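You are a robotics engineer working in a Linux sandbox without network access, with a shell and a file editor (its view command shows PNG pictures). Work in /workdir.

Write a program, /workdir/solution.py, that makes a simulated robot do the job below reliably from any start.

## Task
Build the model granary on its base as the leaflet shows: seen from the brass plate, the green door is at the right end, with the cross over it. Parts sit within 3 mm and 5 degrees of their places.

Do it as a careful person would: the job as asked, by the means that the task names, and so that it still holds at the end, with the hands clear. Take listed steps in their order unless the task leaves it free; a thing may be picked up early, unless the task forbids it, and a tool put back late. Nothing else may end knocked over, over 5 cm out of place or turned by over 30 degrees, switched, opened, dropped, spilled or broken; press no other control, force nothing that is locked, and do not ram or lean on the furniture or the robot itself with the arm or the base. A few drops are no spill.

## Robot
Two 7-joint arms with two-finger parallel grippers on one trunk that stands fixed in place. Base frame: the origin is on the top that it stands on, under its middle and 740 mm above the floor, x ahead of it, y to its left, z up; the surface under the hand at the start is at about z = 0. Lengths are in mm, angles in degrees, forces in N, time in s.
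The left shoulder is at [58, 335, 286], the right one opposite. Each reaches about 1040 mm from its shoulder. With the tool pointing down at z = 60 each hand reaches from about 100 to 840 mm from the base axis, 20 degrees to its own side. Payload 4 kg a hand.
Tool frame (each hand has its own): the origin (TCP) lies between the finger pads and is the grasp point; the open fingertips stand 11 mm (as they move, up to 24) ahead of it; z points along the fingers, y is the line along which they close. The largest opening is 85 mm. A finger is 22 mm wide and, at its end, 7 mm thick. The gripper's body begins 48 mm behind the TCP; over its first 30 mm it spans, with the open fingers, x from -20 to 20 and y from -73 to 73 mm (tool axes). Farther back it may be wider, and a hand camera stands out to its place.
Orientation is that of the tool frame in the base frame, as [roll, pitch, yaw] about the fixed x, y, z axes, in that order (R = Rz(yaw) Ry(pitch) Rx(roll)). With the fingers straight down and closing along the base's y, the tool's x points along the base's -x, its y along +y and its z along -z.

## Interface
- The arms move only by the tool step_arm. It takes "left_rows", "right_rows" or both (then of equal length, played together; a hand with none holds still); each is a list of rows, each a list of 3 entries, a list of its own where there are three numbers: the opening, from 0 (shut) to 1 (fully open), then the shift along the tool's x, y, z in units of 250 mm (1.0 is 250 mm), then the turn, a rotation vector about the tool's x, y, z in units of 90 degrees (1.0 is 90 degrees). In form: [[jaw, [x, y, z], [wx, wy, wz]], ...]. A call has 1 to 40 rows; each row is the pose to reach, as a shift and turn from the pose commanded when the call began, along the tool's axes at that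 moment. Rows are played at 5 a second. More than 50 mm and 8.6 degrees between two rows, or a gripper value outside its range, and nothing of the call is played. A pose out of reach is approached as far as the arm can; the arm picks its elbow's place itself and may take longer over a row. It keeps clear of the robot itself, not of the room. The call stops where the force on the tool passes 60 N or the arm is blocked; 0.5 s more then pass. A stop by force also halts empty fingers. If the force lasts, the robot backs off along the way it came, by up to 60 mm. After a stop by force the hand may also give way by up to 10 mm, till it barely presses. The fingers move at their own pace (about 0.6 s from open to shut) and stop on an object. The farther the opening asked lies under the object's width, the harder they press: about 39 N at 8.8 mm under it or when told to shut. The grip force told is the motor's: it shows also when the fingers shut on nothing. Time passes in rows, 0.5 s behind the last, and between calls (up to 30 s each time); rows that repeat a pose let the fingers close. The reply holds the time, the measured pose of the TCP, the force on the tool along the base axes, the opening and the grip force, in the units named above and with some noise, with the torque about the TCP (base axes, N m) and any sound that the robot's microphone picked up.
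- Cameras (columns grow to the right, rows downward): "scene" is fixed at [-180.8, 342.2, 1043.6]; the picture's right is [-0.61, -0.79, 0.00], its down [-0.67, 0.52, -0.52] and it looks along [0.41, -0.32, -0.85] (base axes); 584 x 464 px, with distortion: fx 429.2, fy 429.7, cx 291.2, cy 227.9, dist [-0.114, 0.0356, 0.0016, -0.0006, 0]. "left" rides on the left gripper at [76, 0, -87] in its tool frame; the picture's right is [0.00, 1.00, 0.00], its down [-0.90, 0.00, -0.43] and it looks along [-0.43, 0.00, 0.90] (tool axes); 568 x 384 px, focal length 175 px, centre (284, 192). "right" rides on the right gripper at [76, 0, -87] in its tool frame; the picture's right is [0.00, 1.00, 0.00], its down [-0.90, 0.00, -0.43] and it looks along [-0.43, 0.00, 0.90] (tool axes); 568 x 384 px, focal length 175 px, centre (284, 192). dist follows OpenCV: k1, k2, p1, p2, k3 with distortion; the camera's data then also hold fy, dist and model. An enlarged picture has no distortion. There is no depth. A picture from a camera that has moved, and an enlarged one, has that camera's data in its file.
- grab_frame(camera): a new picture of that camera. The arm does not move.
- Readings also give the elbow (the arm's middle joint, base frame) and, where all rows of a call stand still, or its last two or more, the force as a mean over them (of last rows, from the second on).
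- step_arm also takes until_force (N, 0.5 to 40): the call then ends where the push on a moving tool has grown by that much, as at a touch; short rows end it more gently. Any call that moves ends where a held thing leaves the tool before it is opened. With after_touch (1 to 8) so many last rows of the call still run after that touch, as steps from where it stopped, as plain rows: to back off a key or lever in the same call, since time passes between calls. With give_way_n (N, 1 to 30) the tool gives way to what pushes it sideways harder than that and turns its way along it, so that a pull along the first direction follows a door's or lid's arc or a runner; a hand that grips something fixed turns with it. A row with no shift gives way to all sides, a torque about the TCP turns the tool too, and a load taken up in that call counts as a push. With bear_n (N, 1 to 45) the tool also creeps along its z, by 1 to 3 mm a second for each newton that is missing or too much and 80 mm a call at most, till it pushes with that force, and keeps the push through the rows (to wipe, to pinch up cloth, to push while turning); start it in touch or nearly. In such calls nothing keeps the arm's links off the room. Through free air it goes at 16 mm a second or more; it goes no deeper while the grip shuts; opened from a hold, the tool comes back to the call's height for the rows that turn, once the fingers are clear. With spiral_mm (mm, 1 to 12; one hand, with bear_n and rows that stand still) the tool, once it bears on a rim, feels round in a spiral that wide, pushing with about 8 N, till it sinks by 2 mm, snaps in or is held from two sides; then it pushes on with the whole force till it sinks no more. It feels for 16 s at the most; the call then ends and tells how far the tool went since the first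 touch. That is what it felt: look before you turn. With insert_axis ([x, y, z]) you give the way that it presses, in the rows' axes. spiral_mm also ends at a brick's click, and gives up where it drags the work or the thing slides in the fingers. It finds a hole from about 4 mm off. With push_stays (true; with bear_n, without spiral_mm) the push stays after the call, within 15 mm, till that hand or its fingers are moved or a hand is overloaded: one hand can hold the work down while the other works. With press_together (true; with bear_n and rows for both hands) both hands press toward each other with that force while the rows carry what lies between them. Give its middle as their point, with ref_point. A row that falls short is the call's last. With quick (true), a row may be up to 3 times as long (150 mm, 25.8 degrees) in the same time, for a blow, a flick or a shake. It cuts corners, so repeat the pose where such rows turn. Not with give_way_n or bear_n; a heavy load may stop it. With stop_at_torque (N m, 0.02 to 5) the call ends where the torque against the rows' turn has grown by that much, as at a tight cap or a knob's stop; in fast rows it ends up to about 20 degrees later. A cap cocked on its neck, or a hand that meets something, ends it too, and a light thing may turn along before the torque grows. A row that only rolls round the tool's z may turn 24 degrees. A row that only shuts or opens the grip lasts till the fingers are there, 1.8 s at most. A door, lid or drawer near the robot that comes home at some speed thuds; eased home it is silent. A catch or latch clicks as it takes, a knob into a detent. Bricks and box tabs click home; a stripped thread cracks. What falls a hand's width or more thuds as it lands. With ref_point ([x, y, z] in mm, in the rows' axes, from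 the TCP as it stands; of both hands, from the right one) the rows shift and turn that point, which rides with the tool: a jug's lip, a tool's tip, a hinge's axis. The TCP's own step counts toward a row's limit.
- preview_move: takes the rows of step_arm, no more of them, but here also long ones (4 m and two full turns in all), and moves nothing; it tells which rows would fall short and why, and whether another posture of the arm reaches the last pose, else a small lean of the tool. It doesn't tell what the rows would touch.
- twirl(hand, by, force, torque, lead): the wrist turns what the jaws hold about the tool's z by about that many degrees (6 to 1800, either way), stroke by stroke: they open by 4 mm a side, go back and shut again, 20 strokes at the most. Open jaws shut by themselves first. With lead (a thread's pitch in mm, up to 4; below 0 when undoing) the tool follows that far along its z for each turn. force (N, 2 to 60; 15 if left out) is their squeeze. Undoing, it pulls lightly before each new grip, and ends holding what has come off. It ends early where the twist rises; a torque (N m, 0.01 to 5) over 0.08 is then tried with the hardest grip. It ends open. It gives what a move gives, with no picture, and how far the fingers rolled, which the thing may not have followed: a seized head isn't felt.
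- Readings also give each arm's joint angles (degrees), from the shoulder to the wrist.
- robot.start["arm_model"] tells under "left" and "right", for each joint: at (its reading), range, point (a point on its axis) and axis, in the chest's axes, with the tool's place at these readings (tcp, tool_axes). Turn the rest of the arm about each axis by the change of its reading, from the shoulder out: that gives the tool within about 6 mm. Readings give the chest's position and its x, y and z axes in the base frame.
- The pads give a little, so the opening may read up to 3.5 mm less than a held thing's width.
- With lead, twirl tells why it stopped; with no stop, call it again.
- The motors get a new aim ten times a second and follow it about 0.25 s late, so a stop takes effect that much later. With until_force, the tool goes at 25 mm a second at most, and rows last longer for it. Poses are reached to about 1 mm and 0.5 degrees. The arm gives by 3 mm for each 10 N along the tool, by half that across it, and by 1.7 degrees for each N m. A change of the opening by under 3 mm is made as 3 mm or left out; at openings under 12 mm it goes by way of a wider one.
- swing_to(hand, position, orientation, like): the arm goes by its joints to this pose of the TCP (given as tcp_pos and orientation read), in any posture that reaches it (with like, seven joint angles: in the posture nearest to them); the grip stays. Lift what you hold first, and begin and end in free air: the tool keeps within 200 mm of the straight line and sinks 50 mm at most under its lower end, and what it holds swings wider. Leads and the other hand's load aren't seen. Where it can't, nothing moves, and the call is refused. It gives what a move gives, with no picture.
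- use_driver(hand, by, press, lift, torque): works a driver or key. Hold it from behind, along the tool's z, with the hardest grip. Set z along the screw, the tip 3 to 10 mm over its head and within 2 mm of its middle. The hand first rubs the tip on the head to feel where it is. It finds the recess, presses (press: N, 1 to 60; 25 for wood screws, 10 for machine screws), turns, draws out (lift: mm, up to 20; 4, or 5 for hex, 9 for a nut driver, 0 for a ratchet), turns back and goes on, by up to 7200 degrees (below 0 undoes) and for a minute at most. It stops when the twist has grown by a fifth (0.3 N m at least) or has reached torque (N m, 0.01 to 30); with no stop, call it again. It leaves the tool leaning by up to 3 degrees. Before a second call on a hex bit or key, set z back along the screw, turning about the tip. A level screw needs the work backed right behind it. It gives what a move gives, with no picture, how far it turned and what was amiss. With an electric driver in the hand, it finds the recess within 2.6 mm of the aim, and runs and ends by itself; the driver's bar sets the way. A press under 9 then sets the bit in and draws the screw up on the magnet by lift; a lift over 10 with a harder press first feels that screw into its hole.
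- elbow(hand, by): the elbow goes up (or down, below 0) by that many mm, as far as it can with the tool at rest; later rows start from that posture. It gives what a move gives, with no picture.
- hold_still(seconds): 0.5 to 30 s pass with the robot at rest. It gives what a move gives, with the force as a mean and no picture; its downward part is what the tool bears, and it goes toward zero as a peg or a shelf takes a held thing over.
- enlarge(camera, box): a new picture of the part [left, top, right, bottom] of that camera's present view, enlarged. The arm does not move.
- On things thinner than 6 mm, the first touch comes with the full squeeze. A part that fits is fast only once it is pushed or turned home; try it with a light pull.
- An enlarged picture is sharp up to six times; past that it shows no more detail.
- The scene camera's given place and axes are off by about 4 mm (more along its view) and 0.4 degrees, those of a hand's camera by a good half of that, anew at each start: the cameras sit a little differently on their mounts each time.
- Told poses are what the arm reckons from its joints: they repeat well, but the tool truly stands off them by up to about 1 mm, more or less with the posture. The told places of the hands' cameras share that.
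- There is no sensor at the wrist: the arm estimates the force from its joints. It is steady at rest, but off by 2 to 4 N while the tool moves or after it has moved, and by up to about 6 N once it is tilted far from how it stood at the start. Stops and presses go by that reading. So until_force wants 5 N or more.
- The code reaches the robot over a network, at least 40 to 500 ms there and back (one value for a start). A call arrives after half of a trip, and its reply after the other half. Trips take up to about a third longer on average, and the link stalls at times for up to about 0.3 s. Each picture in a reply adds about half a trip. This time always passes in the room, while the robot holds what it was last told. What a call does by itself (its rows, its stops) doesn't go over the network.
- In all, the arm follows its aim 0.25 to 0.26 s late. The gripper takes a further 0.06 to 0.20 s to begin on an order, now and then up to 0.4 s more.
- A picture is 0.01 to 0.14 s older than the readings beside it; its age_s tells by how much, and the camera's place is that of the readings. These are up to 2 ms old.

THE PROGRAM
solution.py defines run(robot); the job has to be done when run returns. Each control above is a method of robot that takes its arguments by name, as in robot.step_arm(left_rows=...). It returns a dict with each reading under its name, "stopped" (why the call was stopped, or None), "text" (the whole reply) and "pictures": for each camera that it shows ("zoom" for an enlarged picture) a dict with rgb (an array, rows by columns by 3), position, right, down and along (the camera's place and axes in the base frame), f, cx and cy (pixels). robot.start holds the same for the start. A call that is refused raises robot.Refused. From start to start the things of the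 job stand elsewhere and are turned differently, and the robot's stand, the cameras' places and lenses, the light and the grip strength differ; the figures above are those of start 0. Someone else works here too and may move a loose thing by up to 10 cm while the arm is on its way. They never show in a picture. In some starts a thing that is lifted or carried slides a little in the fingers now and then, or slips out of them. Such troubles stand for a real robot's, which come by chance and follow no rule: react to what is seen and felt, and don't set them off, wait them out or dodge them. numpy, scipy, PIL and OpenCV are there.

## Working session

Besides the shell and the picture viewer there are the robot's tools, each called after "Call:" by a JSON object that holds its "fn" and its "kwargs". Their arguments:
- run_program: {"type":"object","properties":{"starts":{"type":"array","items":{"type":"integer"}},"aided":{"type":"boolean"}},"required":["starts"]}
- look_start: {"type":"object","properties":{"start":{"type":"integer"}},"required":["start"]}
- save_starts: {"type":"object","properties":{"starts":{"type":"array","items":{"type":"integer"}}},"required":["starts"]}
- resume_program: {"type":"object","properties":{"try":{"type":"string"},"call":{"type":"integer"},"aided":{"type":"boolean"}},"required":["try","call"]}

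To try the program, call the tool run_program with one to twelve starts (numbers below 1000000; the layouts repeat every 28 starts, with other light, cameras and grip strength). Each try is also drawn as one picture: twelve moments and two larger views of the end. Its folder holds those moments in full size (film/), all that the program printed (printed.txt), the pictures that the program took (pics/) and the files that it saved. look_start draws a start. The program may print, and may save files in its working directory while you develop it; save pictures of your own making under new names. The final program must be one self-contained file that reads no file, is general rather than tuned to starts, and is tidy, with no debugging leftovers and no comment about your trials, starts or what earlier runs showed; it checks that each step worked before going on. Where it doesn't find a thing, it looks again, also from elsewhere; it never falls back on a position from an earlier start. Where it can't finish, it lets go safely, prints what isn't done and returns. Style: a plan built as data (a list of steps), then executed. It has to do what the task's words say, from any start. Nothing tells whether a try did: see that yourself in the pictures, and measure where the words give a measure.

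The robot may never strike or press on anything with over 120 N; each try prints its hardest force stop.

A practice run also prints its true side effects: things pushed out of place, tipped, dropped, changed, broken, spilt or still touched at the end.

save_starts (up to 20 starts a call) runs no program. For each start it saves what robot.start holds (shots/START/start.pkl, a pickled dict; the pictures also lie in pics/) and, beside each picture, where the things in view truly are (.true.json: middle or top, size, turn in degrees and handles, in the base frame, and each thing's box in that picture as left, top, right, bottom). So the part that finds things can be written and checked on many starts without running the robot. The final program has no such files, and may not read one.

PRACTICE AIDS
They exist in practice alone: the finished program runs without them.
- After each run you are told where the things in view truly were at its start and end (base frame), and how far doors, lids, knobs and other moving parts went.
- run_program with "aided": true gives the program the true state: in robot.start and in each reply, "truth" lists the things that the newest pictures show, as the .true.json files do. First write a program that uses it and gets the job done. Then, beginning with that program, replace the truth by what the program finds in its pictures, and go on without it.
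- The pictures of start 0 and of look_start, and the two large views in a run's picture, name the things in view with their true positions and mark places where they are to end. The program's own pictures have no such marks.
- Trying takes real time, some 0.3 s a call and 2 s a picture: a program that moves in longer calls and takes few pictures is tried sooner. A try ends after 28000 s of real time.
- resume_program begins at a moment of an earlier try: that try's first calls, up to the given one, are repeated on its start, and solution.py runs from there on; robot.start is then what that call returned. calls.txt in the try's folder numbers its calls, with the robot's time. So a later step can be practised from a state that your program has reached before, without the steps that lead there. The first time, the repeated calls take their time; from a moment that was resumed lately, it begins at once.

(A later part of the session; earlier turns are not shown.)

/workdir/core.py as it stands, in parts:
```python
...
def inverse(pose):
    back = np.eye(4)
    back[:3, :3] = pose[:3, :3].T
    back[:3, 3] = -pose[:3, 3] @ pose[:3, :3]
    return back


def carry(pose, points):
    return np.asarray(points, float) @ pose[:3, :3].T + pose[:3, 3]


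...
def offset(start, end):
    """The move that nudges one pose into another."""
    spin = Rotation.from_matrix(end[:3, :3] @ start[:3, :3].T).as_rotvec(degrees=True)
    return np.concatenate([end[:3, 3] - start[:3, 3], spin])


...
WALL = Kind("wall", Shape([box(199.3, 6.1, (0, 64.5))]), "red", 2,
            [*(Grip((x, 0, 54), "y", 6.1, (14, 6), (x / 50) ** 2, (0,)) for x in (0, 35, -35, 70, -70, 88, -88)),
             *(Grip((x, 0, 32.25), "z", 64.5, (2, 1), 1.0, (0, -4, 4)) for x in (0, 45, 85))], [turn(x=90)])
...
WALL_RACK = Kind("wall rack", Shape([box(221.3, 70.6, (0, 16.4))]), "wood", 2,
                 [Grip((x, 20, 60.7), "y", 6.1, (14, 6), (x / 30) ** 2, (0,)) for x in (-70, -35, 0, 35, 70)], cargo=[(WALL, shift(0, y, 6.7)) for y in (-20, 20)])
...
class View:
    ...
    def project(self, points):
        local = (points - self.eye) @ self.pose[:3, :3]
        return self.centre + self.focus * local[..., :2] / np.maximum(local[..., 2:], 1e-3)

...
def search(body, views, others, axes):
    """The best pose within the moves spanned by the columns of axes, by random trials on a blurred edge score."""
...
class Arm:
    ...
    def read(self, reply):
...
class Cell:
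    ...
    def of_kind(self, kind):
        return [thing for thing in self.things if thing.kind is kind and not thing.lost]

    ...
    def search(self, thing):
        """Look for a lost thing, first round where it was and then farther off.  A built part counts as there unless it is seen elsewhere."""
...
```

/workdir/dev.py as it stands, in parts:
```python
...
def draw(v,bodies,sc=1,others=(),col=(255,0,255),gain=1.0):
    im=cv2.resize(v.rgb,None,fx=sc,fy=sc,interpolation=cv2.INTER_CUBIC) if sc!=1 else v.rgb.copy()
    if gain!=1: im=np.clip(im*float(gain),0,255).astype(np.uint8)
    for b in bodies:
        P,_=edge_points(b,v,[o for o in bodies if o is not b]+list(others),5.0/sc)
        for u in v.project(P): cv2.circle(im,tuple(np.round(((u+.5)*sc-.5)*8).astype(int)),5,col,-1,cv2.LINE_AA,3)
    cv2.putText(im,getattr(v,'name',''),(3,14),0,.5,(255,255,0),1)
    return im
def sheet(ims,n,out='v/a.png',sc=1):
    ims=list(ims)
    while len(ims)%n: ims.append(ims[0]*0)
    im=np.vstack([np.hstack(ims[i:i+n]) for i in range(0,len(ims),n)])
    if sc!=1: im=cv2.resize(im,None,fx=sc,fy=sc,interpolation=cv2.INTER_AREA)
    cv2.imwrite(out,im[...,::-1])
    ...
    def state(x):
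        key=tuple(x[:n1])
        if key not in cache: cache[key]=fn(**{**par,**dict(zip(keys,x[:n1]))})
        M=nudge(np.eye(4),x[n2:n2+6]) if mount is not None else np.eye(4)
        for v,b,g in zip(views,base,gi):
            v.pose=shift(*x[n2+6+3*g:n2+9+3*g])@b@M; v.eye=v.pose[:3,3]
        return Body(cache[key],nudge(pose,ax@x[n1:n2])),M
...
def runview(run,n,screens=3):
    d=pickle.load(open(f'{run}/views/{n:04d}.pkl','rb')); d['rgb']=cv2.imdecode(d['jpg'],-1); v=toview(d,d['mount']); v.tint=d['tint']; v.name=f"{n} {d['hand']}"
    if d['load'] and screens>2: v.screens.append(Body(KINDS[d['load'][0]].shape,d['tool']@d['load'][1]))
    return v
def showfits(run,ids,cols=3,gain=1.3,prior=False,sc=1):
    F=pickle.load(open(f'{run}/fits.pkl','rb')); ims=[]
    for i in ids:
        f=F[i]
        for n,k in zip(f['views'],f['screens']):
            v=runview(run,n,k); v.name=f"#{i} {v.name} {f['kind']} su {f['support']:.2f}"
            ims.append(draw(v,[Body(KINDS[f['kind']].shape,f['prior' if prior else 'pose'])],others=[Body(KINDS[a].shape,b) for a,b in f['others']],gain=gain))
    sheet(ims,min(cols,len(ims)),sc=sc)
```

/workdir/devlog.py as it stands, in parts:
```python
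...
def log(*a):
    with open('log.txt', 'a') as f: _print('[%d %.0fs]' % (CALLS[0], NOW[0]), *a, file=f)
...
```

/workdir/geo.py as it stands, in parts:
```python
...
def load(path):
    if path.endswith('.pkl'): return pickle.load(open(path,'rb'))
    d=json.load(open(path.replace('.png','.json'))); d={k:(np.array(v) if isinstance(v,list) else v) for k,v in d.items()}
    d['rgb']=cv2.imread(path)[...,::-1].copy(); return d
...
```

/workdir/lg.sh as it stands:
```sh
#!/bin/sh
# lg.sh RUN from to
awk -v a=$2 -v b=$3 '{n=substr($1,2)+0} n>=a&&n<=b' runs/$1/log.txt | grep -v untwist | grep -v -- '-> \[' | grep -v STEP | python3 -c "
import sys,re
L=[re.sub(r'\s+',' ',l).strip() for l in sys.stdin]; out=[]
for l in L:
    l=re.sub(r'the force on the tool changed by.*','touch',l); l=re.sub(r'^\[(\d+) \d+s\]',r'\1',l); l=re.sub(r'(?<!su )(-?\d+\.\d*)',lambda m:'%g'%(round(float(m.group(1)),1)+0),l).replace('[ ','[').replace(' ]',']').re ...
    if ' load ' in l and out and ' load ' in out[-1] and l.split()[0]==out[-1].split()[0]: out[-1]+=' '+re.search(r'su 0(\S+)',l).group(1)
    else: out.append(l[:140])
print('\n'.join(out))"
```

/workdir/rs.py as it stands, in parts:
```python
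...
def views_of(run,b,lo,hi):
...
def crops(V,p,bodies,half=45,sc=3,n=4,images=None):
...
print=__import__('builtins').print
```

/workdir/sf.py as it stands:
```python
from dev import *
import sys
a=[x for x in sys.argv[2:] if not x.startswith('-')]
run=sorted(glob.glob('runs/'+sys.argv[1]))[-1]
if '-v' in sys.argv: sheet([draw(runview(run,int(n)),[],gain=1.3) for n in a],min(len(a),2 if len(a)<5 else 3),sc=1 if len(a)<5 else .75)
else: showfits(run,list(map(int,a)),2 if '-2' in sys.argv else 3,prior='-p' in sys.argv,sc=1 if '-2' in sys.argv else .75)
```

```bash
cd /workdir; ./lg.sh 023_start24 205 255; echo ......; ./lg.sh 023_start24 895 1000
```

```text
210 fit#31 measure pillar [0.4 -0.7 -0.3 0 0 -1.6] su 0.66 n 220
211 home_in err [0.1 -0.3 0 -0.2 0.1 0.2]
212 descend short 0 err [0.1 -0.2 -0.5 -0.1 0.2 0.2] F [0.9 0.4 1]
213 jaw 10.8 -> 20.4 31N F [0.8 0.5 1.5]
216 fit#32 load pillar [0.1 -0.3 -0.2 0.2 -0.4 -0.1] su 0.76 n 131 .73 .15 .78 .76
222 fit#37 measure base [1.5 -0.3 1 0 0 -0.1] su 0.66 n 240
223 fit#38 load pillar [0.1 -0.1 -0.2 0 -0.1 -0.1] su 0.79 n 131 .76 .20 .80 .79
224 home_in err [0.1 0.1 -0.6 0 -0.1 0]
225 step_arm STOP stopped in row 11 (right hand): touch
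225 descend short 6.8 err [-0.2 0.1 6.8 0 -0.1 0] F [1.6 -0.1 0.5]
226 fit#43 load pillar [0.2 -0.2 0.2 0 0.1 -0.1] su 0.75 n 131 .73 .14 .75 .74
227 PRINT pillar 3: the pillar does not go in
233 fit#48 measure base [0.1 -0.2 -0.2 0 0 -0.1] su 0.58 n 236
234 fit#49 load pillar [0 -0.1 -0.3 0 -0.1 0] su 0.81 n 132 .81 .13 .81 .80
235 home_in err [0.3 0.3 -0.2 0 0 0]
236 step_arm STOP stopped in row 11 (right hand): touch
236 descend short 7 err [0.1 0.3 7 0 0 0] F [1.7 0.7 0.3]
237 fit#54 load pillar [-0.1 -0.2 0.2 0 -0.1 0] su 0.76 n 132 .76 .03 .77 .75
238 PRINT pillar 3: the pillar does not go in
244 fit#59 measure base [-0.3 0.1 -0.1 0 0 0] su 0.66 n 237
245 fit#60 load pillar [-0.1 -0.1 -0.1 0 0 0] su 0.82 n 132 .81 .11 .82 .81
247 home_in err [-0.2 0.4 0.6 -0.1 0 0]
248 descend short 0 err [0.1 -0.1 0.3 -0.1 0 0] F [3.9 -0.7 0.6]
254 fit#65 measure pillar [0.7 -0.1 -0.2 -0.3 -0.6 0.3] su 0.71 n 239
254 fit#66 measure pillar [0.7 -0.3 -0.3 -0.4 -0.6 0.3] su 0.71 n 239
254 placed pillar 3 off [0.7 -0.3 -0.3 -0.4 -0.6 0.3] in base [0.7 -29.3 11.7]
254 pick pillar [370.4 -207.6 0] right cost 0 tilt 0 width 20.8 rise 0 exit [0 0 1]
......
895 fit#361 measure cross [0.2 0 -0.2 0.2 0.3 -0.2] su 0.57 n 362
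895 fit#362 measure cross [-0.3 -0.6 -0.7 0 0.5 -0.2] su 0.57 n 362
895 placed cross off [-0.3 -0.6 -0.8 0 0.5 -0.2] in base [105 -1 196.3]
895 pick pinnacle [877.7 344.5 0] left cost 6.1 tilt 20 width 16.1 rise 0 exit [-0.3 0.1 0.9]
903 fit#363 measure pinnacle [-1.4 0.1 -1.4 0 0 0] su 0.61 n 242
906 home_in err [-0.1 -0.4 -0.1 -0.2 0.1 -0.2]
907 descend short 0 err [0.2 -0.5 0.4 -0.2 0.1 -0.2] F [1.6 -0.9 1.7]
908 jaw 6.1 -> 16 32N F [2 -0.8 1.8]
911 fit#364 load pinnacle [0.2 -0.3 -0.2 -0.1 0 0.2] su 0.73 n 179 .70 .38 .74 .70
918 fit#369 measure roof [-1.4 -0.2 -0.7 0 0 0.2] su 0.62 n 372
919 fit#370 load pinnacle [-0.1 -0.1 0.1 0 0 0.2] su 0.75 n 181 .73 .35 .76 .75
921 home_in err [0.3 0.5 0.4 0.3 0.2 0.2]
922 step_arm STOP stopped in row 8 (left hand): touch
922 descend short 9.7 err [0.6 -0.1 9.7 0.3 0.2 0.1] F [1.7 -0.8 1.6]
923 fit#375 load pinnacle [-0.2 0.1 -0.5 0 0 0.1] su 0.76 n 179 .75 .18 .76 .76
924 PRINT pinnacle: the pinnacle does not go in
932 fit#380 measure roof [0.1 0 0.4 0 0 -0.2] su 0.70 n 420
933 fit#381 load pinnacle [0 0.1 -0.1 0 0 0] su 0.72 n 184 .71 .19 .71 .71
934 home_in err [0.1 0.5 -0.5 -0.2 0.1 0.2]
935 step_arm STOP stopped in row 10 (left hand): touch
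935 descend short 8.4 err [0.5 0.1 8.4 -0.1 0.1 0.2] F [0.2 -0.4 1.2]
936 fit#386 load pinnacle [0.1 0.1 0.7 -0.1 0 0] su 0.38 n 175 .40 .32 .68 .68
937 PRINT pinnacle: the pinnacle does not go in
947 fit#391 measure roof [0.1 -1.2 -0.5 0 0 -0.5] su 0.54 n 364
948 fit#392 load pinnacle [-0.2 -0.2 -0.1 0 -0.1 0] su 0.73 n 181 .72 .03 .73 .73
949 home_in err [0 0.3 -0.4 0 -0.1 -0.1]
950 descend short 0 err [0.2 0.4 -0.4 0 -0.2 -0.1] F [0.8 -1 1.9]
956 fit#397 measure pinnacle [-0.1 0.4 0.8 -0.2 0.3 0.2] su 0.65 n 259
956 fit#398 measure pinnacle [0.2 0.8 0.7 -0.4 0.1 0.2] su 0.69 n 258
956 placed pinnacle off [0.2 0.8 0.7 -0.4 0.1 0.2] in base [-103.2 0 197]
967 fit#399 measure base [0 0 0 0 0 0] su 0.00 n 0
967 PRINT centring the roof: the base is not where it was
969 search base [574.7 17.3 0.1]
990 found base [574.5 17.1 0] up [0 0 1] lost []
```

```bash
cd /workdir; ./lg.sh 023_start24 990 1100; echo ....; ./lg.sh 023_start13 520 600; echo ....; ./lg.sh 023_start26 455 490; export OMP_NUM_THREADS=1; python sf.py 023_start24 364 370 399 -2
```

```text
990 found base [574.5 17.1 0] up [0 0 1] lost []
1002 fit#400 measure base [0.2 0.2 0.1 0 0 0] su 0.78 n 95
1002 fit#401 measure roof [1.9 1.6 0.1 0 0 0.4] su 0.75 n 371
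1004 home_in err [0.6 0.3 0.2 0 -0.1 0.1]
1005 descend short 0 err [0.3 -0.2 0.7 0 -0.1 0.1] F [2.2 0.6 1.7]
1006 jaw 3.8 -> 14 34N F [1.4 -0.6 0.9]
1016 fit#402 measure base [0.3 -0.5 0 0 0 -0.1] su 0.77 n 92
1016 fit#403 measure roof [-0.1 0 -0.1 0 0 -0.1] su 0.72 n 368
1016 centred [array([-0.1, 0, -0.7, -0.3, 0.1, -0.1])]
1016 PRINT The granary is built.
....
523 fit#198 measure floor [-0.6 0.6 -0.4 0 0 -0.1] su 0.82 n 508
527 home_in err [-0.2 -0.1 0.7 -0.2 0.1 0.3]
528 descend short 0 err [-0.4 0.6 -0.1 -0.1 0.2 0.3] F [0.1 0.7 1.8]
529 jaw 15 -> 26.7 32N F [1.8 -0.1 2.7]
532 fit#199 load floor [-0.5 0.9 -1.1 0.1 0.1 0.4] su 0.78 n 198 .72 .20 .79 .78
539 fit#204 measure base [0 0 0 0 0 0] su 0.00 n 0
539 PRINT floor: the base is not where it was
539 search base [327.4 -118.5 -0.1]
564 found base [326.4 -118.7 0] up [0 0 1] lost []
577 fit#205 measure base [-0.1 -0.7 -0.2 0 0 0.2] su 0.71 n 55
578 fit#206 load floor [-0.2 -0.2 -3 -0.1 0 -0.1] su 0.78 n 194 .75 .19 .80 .80
580 home_in err [0 0.4 0.3 0.1 0.4 -0.1]
581 descend short 0 err [-0.2 0.8 0.5 0 0.3 -0.1] F [1.1 -0.3 -2.8]
587 fit#211 measure floor [0.3 -0.4 -0.8 -0.1 -0.2 0] su 0.84 n 527
587 fit#212 measure floor [-0.2 0.3 -0.6 -0.1 0.1 -0.1] su 0.84 n 527
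587 placed floor off [-0.2 0.3 -0.6 -0.1 0.1 -0.1] in base [-0.4 -0.1 78.4]
587 pick door gable [454.9 -327.1 16.6] right cost 0 tilt 0 width 16 rise 12 exit [0 0 1]
595 fit#213 measure door gable [0.8 0.7 0 0 0 -0.1] su 0.66 n 395
598 home_in err [-0.5 0.4 -0.6 -0.1 0.1 0.3]
599 descend short 0 err [-0.6 0.3 -0.6 -0.1 0.2 0.3] F [0.4 0.8 1]
600 jaw 6 -> 15.9 32N F [0.3 0 1.3]
....
455 fit#166 load capstone [0.7 0.3 -1.1 -0.1 0 0] su 0.77 n 130 .71 .04 .79 .78
462 fit#171 measure pillar [-0.4 1.5 0.3 0 0 -0.2] su 0.74 n 96
463 fit#172 load capstone [0.2 -0.2 -3.3 0 0 0] su 0.77 n 126 .78 .03 .79 .80
466 home_in err [0.1 0 -0.1 0 -0.1 -0.1]
467 step_arm STOP stopped in row 4 (right hand): touch
467 descend short 16.4 err [-0.4 -0.4 16.4 -0.1 -0.1 -0.1] F [-0.4 -0.2 0.2]
468 fit#177 load capstone [0.4 -0.4 -0.7 0 0 0] su 0.65 n 128 .68 .07 .73 .72
469 PRINT capstone 5: the capstone does not go in
475 fit#182 measure pillar [-0.1 0.4 0.5 0 0 -0.1] su 0.71 n 91
476 fit#183 load capstone [0.2 -0.2 -0.2 0 0 0] su 0.74 n 132 .73 .05 .80 .78
479 home_in err [-0.4 -0.3 -0.2 0.2 -0.1 0.1]
480 descend short 0 err [0.1 0.2 0.2 0.2 -0.1 0.1] F [0.1 0.5 -0.2]
481 fit#188 load capstone [0.1 0.2 -0.1 0 0 0] su 0.64 n 132 .58 .02 .67 .64
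482 step_arm STOP stopped in row 3 (right hand): touch
482 descend short 1 err [0.2 0.1 0.9 0.2 0 0.1] F [-0.9 0 1.4]
483 fit#193 load capstone [0.1 0.2 0.5 0 0 0] su 0.69 n 132 .65 .02 .71 .67
489 fit#198 measure capstone [0.2 -0.1 0 -0.3 -0.2 0.1] su 0.74 n 207
489 fit#199 measure capstone [0.6 0.3 0.9 -0.5 -0.1 0.1] su 0.76 n 203
489 placed capstone 5 off [0.6 0.3 0.9 -0.5 -0.1 0.1] in base [75.8 -28.9 70.1]
489 pick capstone [424 354.6 0] left cost 0 tilt 0 width 41.9 rise 0 exit [0 0 1]
```

View /workdir/v/a.png

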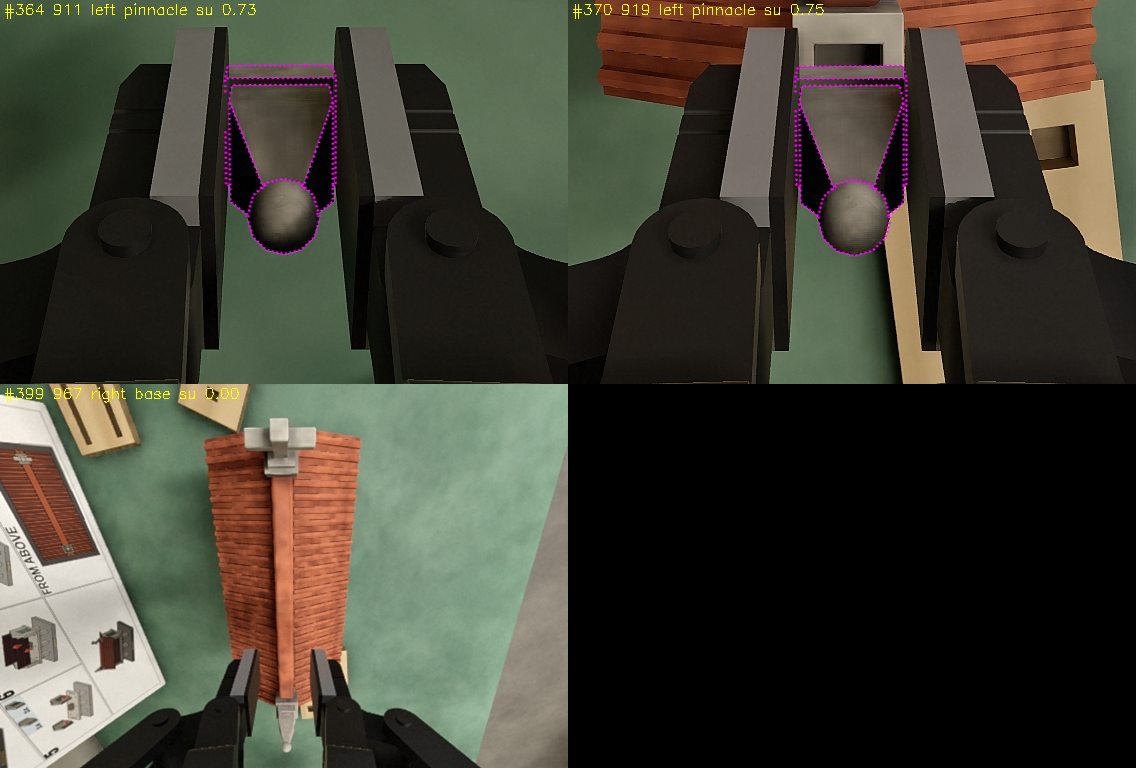

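```bash
cd /workdir; grep -E '^#(95[6-9]|96[0-9]) ' runs/023_start24/replies.txt | cut -c1-200; grep -E '^#(53[2-9]) ' runs/023_start13/replies.txt | cut -c1-200; export OMP_NUM_THREADS=1; python sf.py 023_start13 204 205 -2
```

```text
#956 enlarge {'camera': 'left', 'box': [238.00743463112903, 217.1345956560823, 343.68061629128346, 288.5756198770317]} 5.37 times; it has an f, cx and cy of its own
#957 step_arm {'right_rows': 1} time: 1136.0
#958 preview_move {'left_rows': 9} every row is in reach
#959 step_arm {'left_rows': 12} time: 1139.2
#960 step_arm {'left_rows': 5} time: 1140.8
#961 preview_move {'right_rows': 15} every row is in reach
#962 step_arm {'right_rows': 12} time: 1144.9
#963 step_arm {'right_rows': 12} time: 1147.9
#964 step_arm {'right_rows': 1} time: 1148.7
#965 preview_move {'right_rows': 4} every row is in reach
#966 step_arm {'right_rows': 6} time: 1151.4
#967 enlarge {'camera': 'right', 'box': [80.0762107659088, 21.17988075204306, 479.6623519630471, 291.3226240965873]} 1.42 times; it has an f, cx and cy of its own
#968 step_arm {'right_rows': 1} time: 1152.4
#969 step_arm {'right_rows': 4} time: 1153.8
#532 enlarge {'camera': 'right', 'box': [0.0, 0.0, 568.0, 384.0]} 1.00 times; it has an f, cx and cy of its own
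#533 preview_move {'right_rows': 14} every row is in reach
#534 step_arm {'right_rows': 12} time: 930.9
#535 step_arm {'right_rows': 12} time: 934.3
#536 step_arm {'right_rows': 1} time: 936.2
#537 preview_move {'right_rows': 5} every row is in reach
#538 step_arm {'right_rows': 7} time: 939.5
#539 enlarge {'camera': 'right', 'box': [0.0, 0.0, 568.0, 384.0]} 1.00 times; it has an f, cx and cy of its own
```

View /workdir/v/a.png

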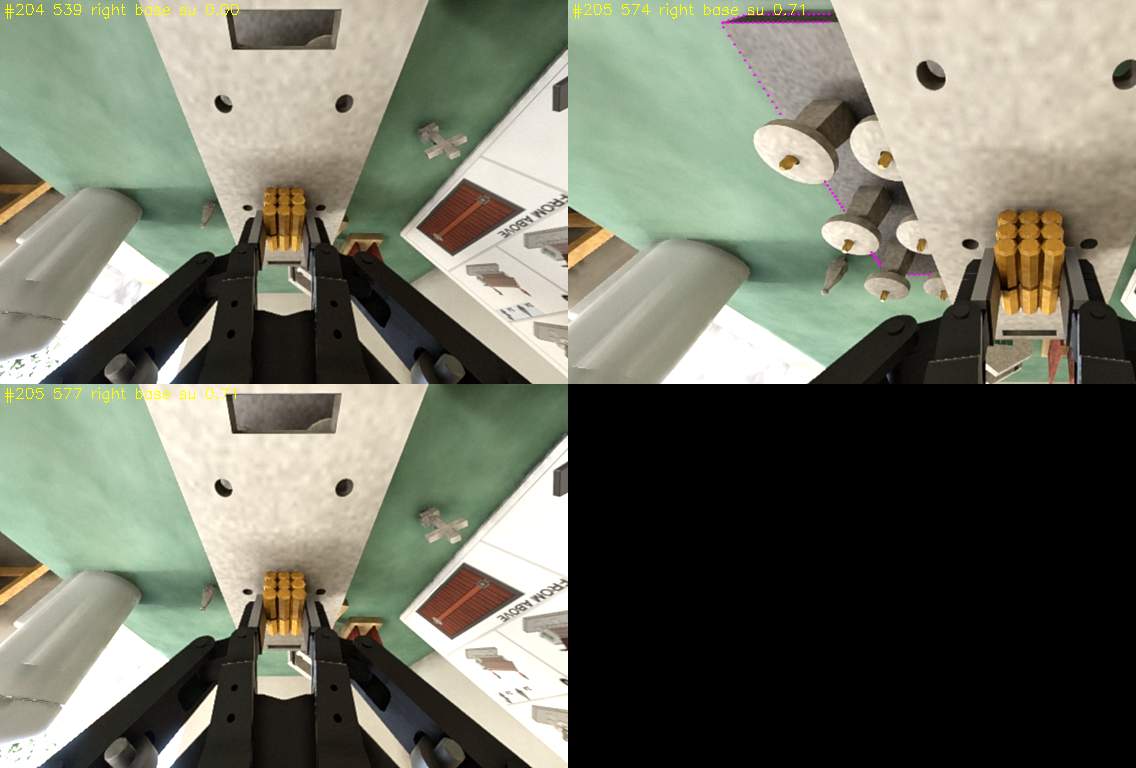

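```bash
cd /workdir; awk '/^#962 /,/^#965 /' runs/023_start24/replies.txt | grep -v '^left\|^chest' | cut -c1-220;  awk '/^#534 /,/^#537 /' runs/023_start13/replies.txt | grep -v '^left\|^chest' | cut -c1-220
```

```text
#962 step_arm {'right_rows': 12} time: 1144.9
right_tcp_pos: [458.6, -487.7, 351.4]
right_orientation: [179.9, 0.1, -35.6]
right_ft_force: [1.7, 1.5, 1.4]
right_ft_torque: [-0.17, 0.18, -0.06]
right_gripper_width: 26.4
right_finger_force: 0.0
right_joint angles: [-15.7, 15.9, 8.4, 79.5, -2.2, 84.8, -11.6]
right_elbow: [170.0, -367.0, 690.1]
right joints allow a turn about the tool's z of: [170.0, -200.0]
#963 step_arm {'right_rows': 12} time: 1147.9
right_tcp_pos: [571.9, -112.8, 351.9]
right_orientation: [179.9, 0.0, -3.9]
right_ft_force: [1.3, 1.4, 1.6]
right_ft_torque: [-0.19, 0.21, -0.1]
right_gripper_width: 26.4
right_finger_force: 0.0
right_joint angles: [21.3, 35.6, -3.7, 48.5, 2.3, 96.1, -28.0]
right_elbow: [290.2, -245.9, 627.9]
right joints allow a turn about the tool's z of: [160.0, -220.0]
#964 step_arm {'right_rows': 1} time: 1148.7
right_tcp_pos: [572.3, -113.0, 382.0]
right_orientation: [180.0, 0.0, -3.9]
right_ft_force: [1.5, 0.0, 1.2]
right_ft_torque: [-0.03, 0.34, -0.12]
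right_gripper_width: 26.4
right_finger_force: 0.1
right_joint angles: [21.5, 36.4, -3.5, 41.4, 2.2, 102.2, -27.9]
right_elbow: [294.2, -243.0, 625.2]
right joints allow a turn about the tool's z of: [160.0, -220.0]
#965 preview_move {'right_rows': 4} every row is in reach
#534 step_arm {'right_rows': 12} time: 930.9
right_tcp_pos: [365.3, -344.6, 203.6]
right_orientation: [179.8, 20.3, 53.9]
right_ft_force: [-0.2, 1.0, -3.6]
right_ft_torque: [-0.21, -0.18, 0.04]
right_gripper_width: 26.7
right_finger_force: 31.8
right_joint angles: [1.0, 18.3, -12.8, 110.0, 18.3, 69.1, 31.0]
right_elbow: [191.1, -333.2, 685.9]
right joints allow a turn about the tool's z of: [310.0, -200.0]
#535 step_arm {'right_rows': 12} time: 934.3
right_tcp_pos: [415.6, -18.6, 166.4]
right_orientation: [180.0, 20.6, 105.2]
right_ft_force: [0.1, 1.0, -1.9]
right_ft_torque: [-0.11, -0.05, -0.03]
right_gripper_width: 26.7
right_finger_force: 31.4
right_joint angles: [37.2, 41.0, -25.5, 82.0, 31.8, 78.0, 34.3]
right_elbow: [282.1, -169.1, 605.0]
right joints allow a turn about the tool's z of: [290.0, -160.0]
#536 step_arm {'right_rows': 1} time: 936.2
right_tcp_pos: [416.3, -18.1, 196.4]
right_orientation: [-179.9, 20.6, 105.2]
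right_ft_force: [1.6, 0.9, -3.7]
right_ft_torque: [-0.2, -0.16, -0.23]
right_gripper_width: 26.7
right_finger_force: 31.5
right_joint angles: [37.0, 39.1, -25.9, 79.2, 30.8, 82.0, 36.2]
right_elbow: [273.9, -175.9, 613.9]
right joints allow a turn about the tool's z of: [290.0, -160.0]
#537 preview_move {'right_rows': 5} every row is in reach
```

```bash
cd /workdir; export OMP_NUM_THREADS=1; grep -n -E 'SLIP|found|PRINT' runs/023_start23/log.txt runs/023_start21/log.txt | cut -c1-170; ./lg.sh 023_start21 690 900 | grep -v 'home_in\|descend short 0' | head -70
```

```text
runs/023_start23/log.txt:138:[237 310s] PRINT pillar 4: the pillar does not go in
runs/023_start23/log.txt:303:[458 564s] PRINT capstone 4: the capstone is not where it was
runs/023_start23/log.txt:309:[485 598s]  found capstone [171.19 267.85   0.41] up [ 0. -0.  1.] lost []
runs/023_start23/log.txt:485:[725 904s]    SLIP wall at [ 569.75 -556.14  188.05] width 0.0
runs/023_start23/log.txt:486:[725 904s] PRINT front wall: the wall slipped out of the fingers
runs/023_start23/log.txt:490:[743 919s]  found wall [ 559.98 -557.3    69.68] up [ 0.17  0.01 -0.98] lost []
runs/023_start23/log.txt:522:[776 965s] PRINT back wall: the wall cannot be moved
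runs/023_start23/log.txt:524:[776 965s] PRINT back wall: the wall cannot be moved
runs/023_start23/log.txt:526:[776 965s] PRINT back wall: the wall cannot be moved
runs/023_start23/log.txt:528:[776 965s] PRINT back wall: the wall cannot be moved
runs/023_start23/log.txt:530:[776 965s] PRINT back wall: the wall cannot be moved
runs/023_start23/log.txt:532:[776 965s] PRINT back wall: the wall cannot be moved
runs/023_start23/log.txt:534:[776 965s] PRINT back wall: the wall cannot be moved
runs/023_start23/log.txt:536:[776 965s] PRINT back wall: the wall cannot be moved
runs/023_start23/log.txt:537:[776 965s] PRINT Stopped: no way is left for back wall.  Not done: back wall, centring the floor, roof, cross, pinnacle, centring the roof.
runs/023_start21/log.txt:458:[649 788s]    SLIP wall at [ 518.89 -308.19   40.65] width 0.0
runs/023_start21/log.txt:459:[649 788s] PRINT back wall: the wall slipped out of the fingers
runs/023_start21/log.txt:461:[667 805s]  found wall [ 518.25 -306.9     5.9 ] up [-0.  0.  1.] lost []
runs/023_start21/log.txt:515:[732 903s]    SLIP roof at [497.79 309.16 116.61] width 3.2
runs/023_start21/log.txt:516:[732 903s] PRINT roof: the roof slipped out of the fingers
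runs/023_start21/log.txt:518:[751 919s]  found roof [498.02 315.67   1.31] up [-0. -0.  1.] lost []
runs/023_start21/log.txt:532:[767 944s]    SLIP roof at [393.15 125.07 221.83] width 4.3
runs/023_start21/log.txt:533:[767 944s] PRINT roof: the roof slipped out of the fingers
runs/023_start21/log.txt:537:[793 976s]  found roof [387.16 105.96   1.05] up [-0. -0.  1.] lost []
runs/023_start21/log.txt:628:[921 1149s] PRINT The granary is built.
692 fit#277 measure door gable [-0.6 0.1 0 0 0 0.1] su 0.56 n 122
692 fit#278 measure plain gable [0.5 0.1 -1 0 0 0] su 0.65 n 294
693 fit#279 load wall [0 0 -0.1 0 0 0] su 0.75 n 66 .66 .53 .80 .77
696 fit#284 load wall [0 0 0 0 0 0] su 0.75 n 66 .70 .55 .79 .78
703 fit#289 measure wall [-0.4 0 0.2 0 -0.1 0] su 0.83 n 196
703 fit#290 measure wall [-0.2 0.1 0.2 0 0 0] su 0.83 n 194
703 placed back wall off [0 0 0.7 -0.1 -0.2 0] in base [0.3 38.2 91.9]
716 fit#291 measure base [0.1 -0.4 -0.1 0 0 -0.1] su 0.68 n 168
716 fit#292 measure floor [-0.4 0.6 -0.2 0 0 0.2] su 0.71 n 350
716 centred [array([-0.2, -0.1, 0.7 , 0, -0.3, 0.1])]
716 pick roof [497 309 0] left cost 0 tilt 0 width 13.8 rise 0 exit [0 0 1]
724 fit#293 measure roof [0.3 0.1 1.1 0 0 0] su 0.83 n 415
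727 jaw 3.8 -> 14 38N F [1.3 -0.6 2.4]
730 fit#294 load roof [-0.1 0.1 -0.1 0 0 0] su 0.80 n 195 .72 .39 .80 .76
732 step_arm STOP stopped in row 3 (left hand): the held thing left the tool; the commanded pose is now the measured one []
732 SLIP roof at [497.8 309.2 116.6] width 3.2
732 PRINT roof: the roof slipped out of the fingers
734 search roof [497.8 309.2 116.6]
751 found roof [498 315.7 1.3] up [0 0 1] lost []
751 pick roof [498 315.7 1.3] left cost 0 tilt 0 width 13.8 rise 0 exit [0 0 1]
759 fit#299 measure roof [0.3 0 0.1 0 0 0] su 0.70 n 423
762 jaw 3.8 -> 14 34N F [-0.3 0 1.4]
765 fit#300 load roof [-0.2 0.7 -2 0 0.2 -0.1] su 0.59 n 201 .59 .34 .67 .66
767 step_arm STOP stopped in row 12 (left hand): the held thing left the tool; the commanded pose is now the measured one []
767 SLIP roof at [393.1 125.1 221.8] width 4.3
767 PRINT roof: the roof slipped out of the fingers
769 search roof [393.1 125.1 221.8]
793 found roof [387.2 106 1.1] up [0 0 1] lost []
793 pick roof [387.2 106 1.1] left cost 0 tilt 0 width 13.8 rise 0 exit [0 0 1]
806 fit#305 measure roof [-0.1 0.2 0.2 0 0 0] su 0.79 n 426
809 jaw 3.8 -> 14 38N F [1.7 -1.5 1.6]
812 fit#306 load roof [-0.5 0.7 0.8 0 -0.1 -0.1] su 0.74 n 201 .70 .36 .78 .77
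821 fit#311 measure door gable [0.1 1.1 0.2 0 0 0.1] su 0.68 n 63
821 fit#312 measure plain gable [-0.6 0.7 0.5 0 0 0] su 0.78 n 17
822 fit#313 load roof [0.2 -0.3 -0.4 0 -0.1 0] su 0.81 n 197 .76 .41 .82 .81
825 fit#318 load roof [0.2 0.2 -4.5 0 0 0] su 0.81 n 198 .80 .42 .78 .82
832 fit#323 measure roof [-0.4 -0.2 -0.9 0 0.1 -0.2] su 0.78 n 442
832 fit#324 measure roof [-0.3 -0.6 0.2 -0.1 0 0.1] su 0.78 n 444
832 placed roof off [-0.3 -0.6 0.2 -0.1 0 0.1] in base [-0.2 -0.1 150.8]
832 pick cross [325.9 -138.4 0] right cost 0 tilt 0 width 7.9 rise 0 exit [0 0 1]
846 fit#325 measure cross [0 -0.1 0.1 0 0 -0.2] su 0.66 n 257
849 jaw -2.1 -> 8 38N F [0.1 -2.4 0.8]
852 fit#326 load cross [-0.4 0 -0.9 -0.1 -0.2 0] su 0.56 n 99 .52 .14 .62 .60
860 fit#331 measure roof [0.3 -1.3 0.9 0 0 -0.1] su 0.64 n 488
861 fit#332 load cross [0.2 -0.1 -0.3 0.1 0 -0.1] su 0.60 n 101 .59 .35 .63 .61
870 fit#337 measure cross [-0.2 0.2 -1.2 -0.1 -0.3 0.2] su 0.56 n 255
870 fit#338 measure cross [0 0.1 -0.8 0 -0.3 0.1] su 0.57 n 254
870 placed cross off [0 0.1 -0.8 0 -0.3 0.1] in base [104.8 -0.1 197.9]
870 pick pinnacle [273.2 -294.7 0] right cost 0.1 tilt 10 width 16.1 rise 0 exit [0 0 1]
878 fit#339 measure pinnacle [0.1 -0.6 1.1 0 0 4.8] su 0.64 n 254
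885 jaw 6.1 -> 16 34N F [-2 -2.3 0.7]
888 fit#340 load pinnacle [-0.1 -0.3 -0.6 -0.1 0.1 0.2] su 0.70 n 158 .62 .08 .73 .71
895 fit#345 measure roof [-0.2 1.4 -0.4 0 0 0] su 0.68 n 431
896 fit#346 load pinnacle [0.1 -0.2 -0.4 0 0.3 0.1] su 0.68 n 158 .66 .14 .70 .68
```

```bash
cd /workdir; export OMP_NUM_THREADS=1; cat > t50.py <<'E'
from rs import *
import dev
b=state('023_start23','recover') if 0 else state('023_start23',-2)
c=b.cell
W=views_of('023_start23',b,726,743); V=sum(W.values(),[])
wall=[t for t in c.of_kind(WALL) if t.place is None][0]; rack=c.of_kind(WALL_RACK)[0]
print(inverse(rack.pose)@wall.pose)
ims=crops(V,carry(wall.pose,wall.shape.centre),[],half=95,sc=2)
dev.sheet(ims[:6],3)
E
python t50.py
```

```text
[[ -1.    -0.    -0.     1.4 ]
 [ -0.     0.98   0.17 -30.25]
 [  0.     0.17  -0.98  69.68]
 [  0.     0.     0.     1.  ]]
```

View /workdir/v/a.png

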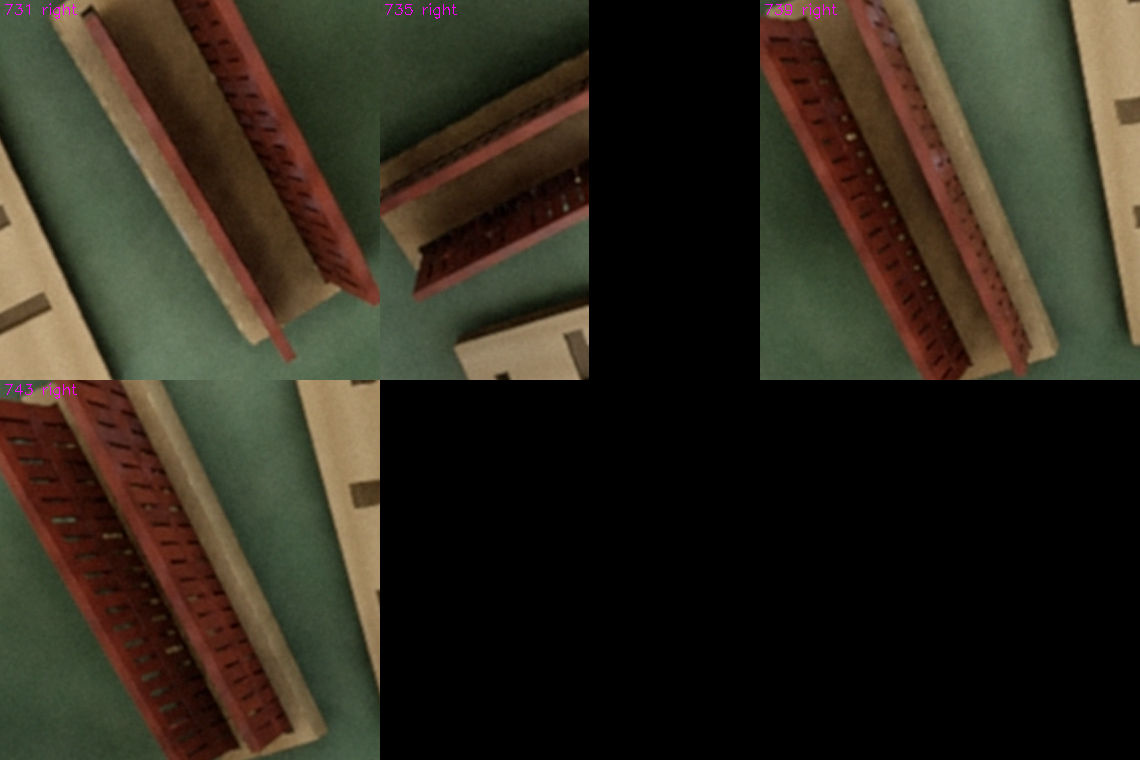

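```bash
cd /workdir; export OMP_NUM_THREADS=1; cat > t51.py <<'E'
from dev import *
best=[]
for run in glob.glob('runs/023*')+glob.glob('runs/019*'):
    if not os.path.exists(run+'/fits.pkl'): continue
    F=pickle.load(open(run+'/fits.pkl','rb'))
    for f in F:
        if f['kind']=='wall' and f['who']=='measure' and f['support']>.6:
            for n in f['views']:
                if not os.path.exists(f'{run}/views/{n:04d}.pkl'): continue
                d=pickle.load(open(f'{run}/views/{n:04d}.pkl','rb')); e=carry(inverse(f['pose']),d['pose'][:3,3])-[0,0,32]
                best.append((abs(e[1])/np.linalg.norm(e)**2*d['focus'],run,n,f['pose'],np.sign(e[1])))
best.sort(key=lambda b:-b[0]); ims=[]; seen=set()
for s,run,n,P,sg in best:
    if (run,n) in seen: continue
    seen.add((run,n))
    v=runview(run,n); X,Z=np.meshgrid(np.arange(-110,110,.4),np.arange(75,-10,-.4)); px=v.project(carry(P,np.dstack([X,0*X+3*sg,Z]))).astype(np.float32)
    im=np.clip(cv2.remap(v.rgb,px,None,cv2.INTER_CUBIC)*1.8,0,255).astype(np.uint8); cv2.putText(im,f'{run[5:]} {n}',(3,14),0,.5,(255,255,0)); ims.append(im)
    if len(ims)==6: break
sheet(ims,2)
E
python t51.py
```

```text
(no output)
```

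View /workdir/v/a.png

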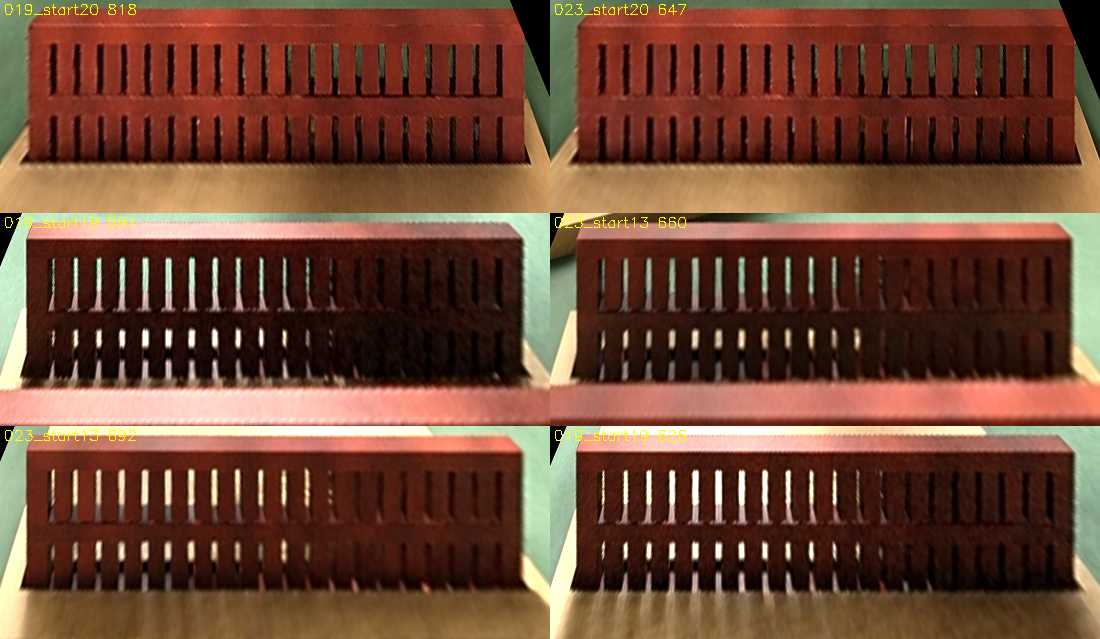

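```bash
cd /workdir; python3 - <<'E'
import glob,re
for run in sorted(glob.glob('runs/01[5-9]*')+glob.glob('runs/023*')):
    try: L=open(run+'/log.txt').read().split('\n')
    except: continue
    out=[]
    for l in L:
        m=re.match(r'\[(\d+) (\d+)s\]\s+(\w+) (.*)',l)
        if not m: continue
        if m[3]=='pick': p=re.search(r'\[(.*?)\]',m[4])[1].split()
        if m[3]=='jaw': t=int(m[2])
        if m[3]=='SLIP':
            q=re.search(r'\[(.*?)\]',m[4])[1].split(); d=[float(a)-float(b) for a,b in zip(q,p)]
            out.append('%s dt%d xy%d z%d'%(m[4].split(' at')[0][:7],int(m[2])-t,(d[0]**2+d[1]**2)**.5,d[2]))
    if out: print(run[5:],'; '.join(out))
E
```

```text
016_start0 capston dt6 xy168 z126
016_start15 pillar dt8 xy87 z59
016_start2 pillar dt5 xy9 z58
017_start18 pillar dt4 xy117 z59; capston dt5 xy2 z159; capston dt4 xy157 z125
017_start5 pillar dt3 xy0 z37; plain g dt4 xy0 z119
019_start13 pillar dt15 xy126 z58
019_start18 pillar dt2 xy2 z29
019_start20 pillar dt5 xy135 z129; capston dt6 xy116 z125; floor dt3 xy0 z120
019_start21 wall dt52 xy413 z193
023_start2 pillar dt2 xy0 z12; pillar dt6 xy67 z71
023_start21 wall dt2 xy1 z33; roof dt5 xy0 z116; roof dt6 xy217 z220
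023_start23 wall dt5 xy0 z181
023_start25 capston dt2 xy1 z12; floor dt5 xy1 z153
023_start27 pillar dt8 xy83 z58; door ga dt4 xy10 z127
```

```bash
cd /workdir; ./lg.sh 023_start27 740 815 | cut -c1-120; ./lg.sh 023_start27 880 925 | grep -v 'home_in' | cut -c1-120
```

```text
743 fit#276 measure wall [-0.9 0.3 -0.2 0 0 0.1] su 0.89 n 160
745 home_in err [-0.2 -0.3 0.1 -0.2 0 -0.1]
746 descend short 0 err [-0.3 0 -0.6 -0.1 0 0] F [1.5 -2.6 -1.2]
747 jaw -3.9 -> 6.1 35N F [1.5 -2.6 -1]
750 fit#277 load wall [0 -0.1 -0.2 0.1 0 -0.2] su 0.79 n 75 .83 .79 .80 .83
757 fit#282 measure door gable [0.4 -0.6 -0.4 0 0 -0.3] su 0.68 n 282
757 fit#283 measure plain gable [0.4 -0.6 0.1 0 0 -0.1] su 0.69 n 91
758 fit#284 load wall [0 0.1 -0.1 -0.1 0 0] su 0.78 n 75 .79 .77 .77 .80
760 home_in err [0.1 -0.2 0.6 0.1 0.2 0.2]
761 descend short 0 err [0.7 -0.5 3.8 -0.2 0.2 0.2] F [2.4 -1.2 2.3]
762 fit#289 load wall [0 -0.2 -0.3 0.2 0 -0.1] su 0.68 n 75 .75 .79 .68 .75
763 step_arm STOP stopped in row 15 (left hand): touch
763 descend short 23 err [0.5 -0.8 23 0.2 0 0.2] F [2.1 -1.9 -0.6]
764 fit#294 load wall [0 -0.2 -0.2 0.2 0 0.1] su 0.72 n 70 .75 .72 .73 .76
765 PRINT front wall: the wall does not go in
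771 fit#299 measure door gable [-0.2 0 -0.3 0 0 0] su 0.65 n 265
771 fit#300 measure plain gable [-0.8 -0.1 0 0 0 -0.3] su 0.72 n 87
772 fit#301 load wall [0 -0.1 -0.2 0.1 0 0.2] su 0.56 n 70 .67 .71 .55 .61
774 home_in err [0.3 0.3 0.5 -0.1 -0.1 -0.3]
775 descend short 0 err [0.4 -0.4 0.7 -0.1 -0.2 -0.3] F [-0.1 -1.7 -0.9]
776 fit#306 load wall [0 -0.3 -0.1 0.3 0 -0.1] su 0.66 n 70 .71 .65 .67 .68
777 step_arm STOP stopped in row 22 (left hand): touch
777 descend short 13.9 err [0.8 -0.7 13.9 -0.2 0.1 0.2] F [0.5 -0.9 0.6]
778 fit#311 load wall [0 -0.3 0 0.3 0 0.2] su 0.73 n 71 .69 .64 .74 .72
779 PRINT front wall: the wall does not go in
785 fit#316 measure door gable [0.3 -0.3 0.1 0 0 0.1] su 0.64 n 263
785 fit#317 measure plain gable [0.3 -0.2 0.2 0 0 -0.1] su 0.70 n 89
786 fit#318 load wall [0 -0.1 0 0.1 0 0] su 0.64 n 73 .67 .66 .65 .67
791 home_in err [-0.7 -0.5 0.1 0.1 -0.1 0.3]
792 descend short 0 err [0.1 0.3 -0.4 0 0 0.3] F [1.6 -2.9 -0.3]
793 fit#323 load wall [0 -0.2 -0.2 0.2 0 -0.1] su 0.62 n 71 .67 .67 .64 .66
794 step_arm STOP stopped in row 22 (left hand): touch
794 descend short 13 err [1 -0.1 12.9 -0.2 0.1 0.3] F [1.5 -1.6 0.2]
795 fit#328 load wall [0 -0.3 -0.1 0.3 0 0] su 0.72 n 70 .70 .60 .74 .73
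796 PRINT front wall: the wall does not go in
802 fit#333 measure door gable [-0.1 0.1 -0.3 0 0 0.1] su 0.64 n 258
802 fit#334 measure plain gable [-0.2 0 0.1 0 0 -0.1] su 0.72 n 91
803 fit#335 load wall [0 -0.1 -0.1 0.1 0 -0.1] su 0.65 n 72 .67 .66 .64 .65
805 home_in err [0 0.6 0.5 -0.3 -0.1 -0.3]
806 descend short 0 err [0.2 0.1 0 -0.3 0 -0.3] F [0.4 -1.7 -0.7]
807 fit#340 load wall [0 -0.2 0 0.2 0 0] su 0.65 n 70 .66 .65 .66 .66
808 step_arm STOP stopped in row 23 (left hand): touch
808 descend short 12.8 err [0.2 -1 12.7 -0.1 0.1 -0.2] F [0.3 -2.1 0.7]
809 fit#345 load wall [0 -0.1 -0.2 0.1 0 0.1] su 0.63 n 69 .67 .61 .63 .66
810 PRINT front wall: the wall does not go in
810 set_down wall [460.4 -286.8 0] up [0 0 1] cost 6 tilt 41
813 fit#350 load wall [0 -0.1 0 0.1 0 -0.1] su 0.69 n 69 .71 .70 .69 .70
814 step_arm STOP stopped in row 6 (left hand): touch
814 descend short 4.5 err [0.5 -0.4 4.5 0.1 -0.6 0.1] F [0.8 -2.3 0.1]
886 fit#381 measure door gable [0.3 -0.4 -0.2 0 0 0] su 0.62 n 250
886 fit#382 measure plain gable [0.9 -0.6 0 0 0 -0.1] su 0.71 n 112
887 fit#383 load wall [0 0 -0.1 0 0 0] su 0.80 n 72 .81 .74 .81 .81
889 descend short 0 err [-0.2 0 -0.6 -0.1 0 0] F [1.1 -2.5 -0.4]
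890 fit#388 load wall [0 -0.1 0 0.1 0 0] su 0.77 n 72 .77 .72 .76 .79
891 descend short 0 err [0.6 -0.2 1.4 0.1 0 -0.1] F [2 -1 2.1]
897 fit#393 measure wall [-0.2 -0.7 0.2 0 -0.2 0.2] su 0.91 n 191
897 fit#394 measure wall [0.1 -0.8 1.1 0.1 -0.2 0.1] su 0.91 n 191
897 placed back wall off [0.4 -0.9 1.3 0.1 -0.2 0.1] in base [1.3 36 91.5]
909 fit#395 measure base [-0.1 0 0.1 0 0 0] su 0.69 n 140
909 fit#396 measure floor [-0.2 -0.6 0.1 0 0 -0.1] su 0.76 n 311
909 centred [array([-0.2, -1, -0.8, 0, 0 , -0.1])]
909 pick roof [357.2 139.5 0] left cost 0.2 tilt 10 width 13.8 rise 0 exit [0 0 1]
924 fit#397 measure roof [0.1 0.1 0.5 0 0 0] su 0.84 n 405
```

```bash
cd /workdir; export OMP_NUM_THREADS=1; cat > t52.py <<'E'
from dev import *
run='runs/023_start27'; H0=None
for n in (750,757,758,762,764,771,772,776,778,786,793,795,803,807,809,813):
    d=pickle.load(open(f'{run}/views/{n:04d}.pkl','rb')); H=d['load'][1]; H0=H if H0 is None else H0
    print(n,'tool z %.1f'%d['tool'][2,3],'part z by first hold %.1f'%(d['tool']@H0)[2,3],'held change',offset(np.eye(4),inverse(H0)@H).round(1),'w',d['width'])
print(inverse(H0)[:3,3])
ims=[draw(runview(run,n),[],gain=1.5)[:260,170:400] for n in (750,758,762,764,778,813)]
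sheet([cv2.resize(i,None,fx=1.6,fy=1.6,interpolation=cv2.INTER_CUBIC) for i in ims],3)
E
python t52.py
```

```text
750 tool z 108.5 part z by first hold 41.2 held change [0. 0. 0. 0. 0. 0.] w 6.1
757 tool z 254.3 part z by first hold 187.0 held change [-0.7  0.7 -0.3  0.2  0.1 -0.1] w 6.1
758 tool z 254.2 part z by first hold 186.9 held change [-0.7  0.7 -0.3  0.2  0.1 -0.1] w 6.1
762 tool z 220.5 part z by first hold 153.2 held change [-0.7  0.6 -0.3  0.1  0.1 -0.1] w 6.1
764 tool z 190.2 part z by first hold 123.0 held change [ -1.    1.  -10.2   0.5   0.2  -0.1] w 6.1
771 tool z 263.5 part z by first hold 196.3 held change [ -1.    1.4 -10.5   0.8   0.3   0.1] w 6.1
772 tool z 263.5 part z by first hold 196.3 held change [ -1.    1.4 -10.5   0.8   0.3   0.1] w 6.1
776 tool z 238.0 part z by first hold 170.7 held change [ -1.    1.6 -20.7   1.    0.3   0. ] w 6.1
778 tool z 191.6 part z by first hold 124.3 held change [ -1.    2.1 -20.8   1.4   0.3  -0.1] w 6.1
786 tool z 273.1 part z by first hold 205.9 held change [ -1.2   2.5 -20.9   1.8   0.4   0.1] w 6.1
793 tool z 237.6 part z by first hold 170.4 held change [ -1.3   2.4 -21.1   1.8   0.4   0. ] w 6.1
795 tool z 191.5 part z by first hold 124.3 held change [ -1.5   3.  -21.3   2.2   0.5  -0. ] w 6.1
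803 tool z 274.7 part z by first hold 207.5 held change [ -1.3   3.5 -21.6   2.7   0.5  -0. ] w 6.1
807 tool z 238.5 part z by first hold 171.4 held change [ -1.3   3.5 -21.6   2.8   0.5  -0.1] w 6.1
809 tool z 191.3 part z by first hold 124.2 held change [ -1.6   4.  -21.9   3.1   0.6  -0.1] w 6.1
813 tool z 117.7 part z by first hold 50.7 held change [ -1.6   4.4 -21.8   3.4   0.7  -0.1] w 6.1
[-11.93   0.    67.34]
```

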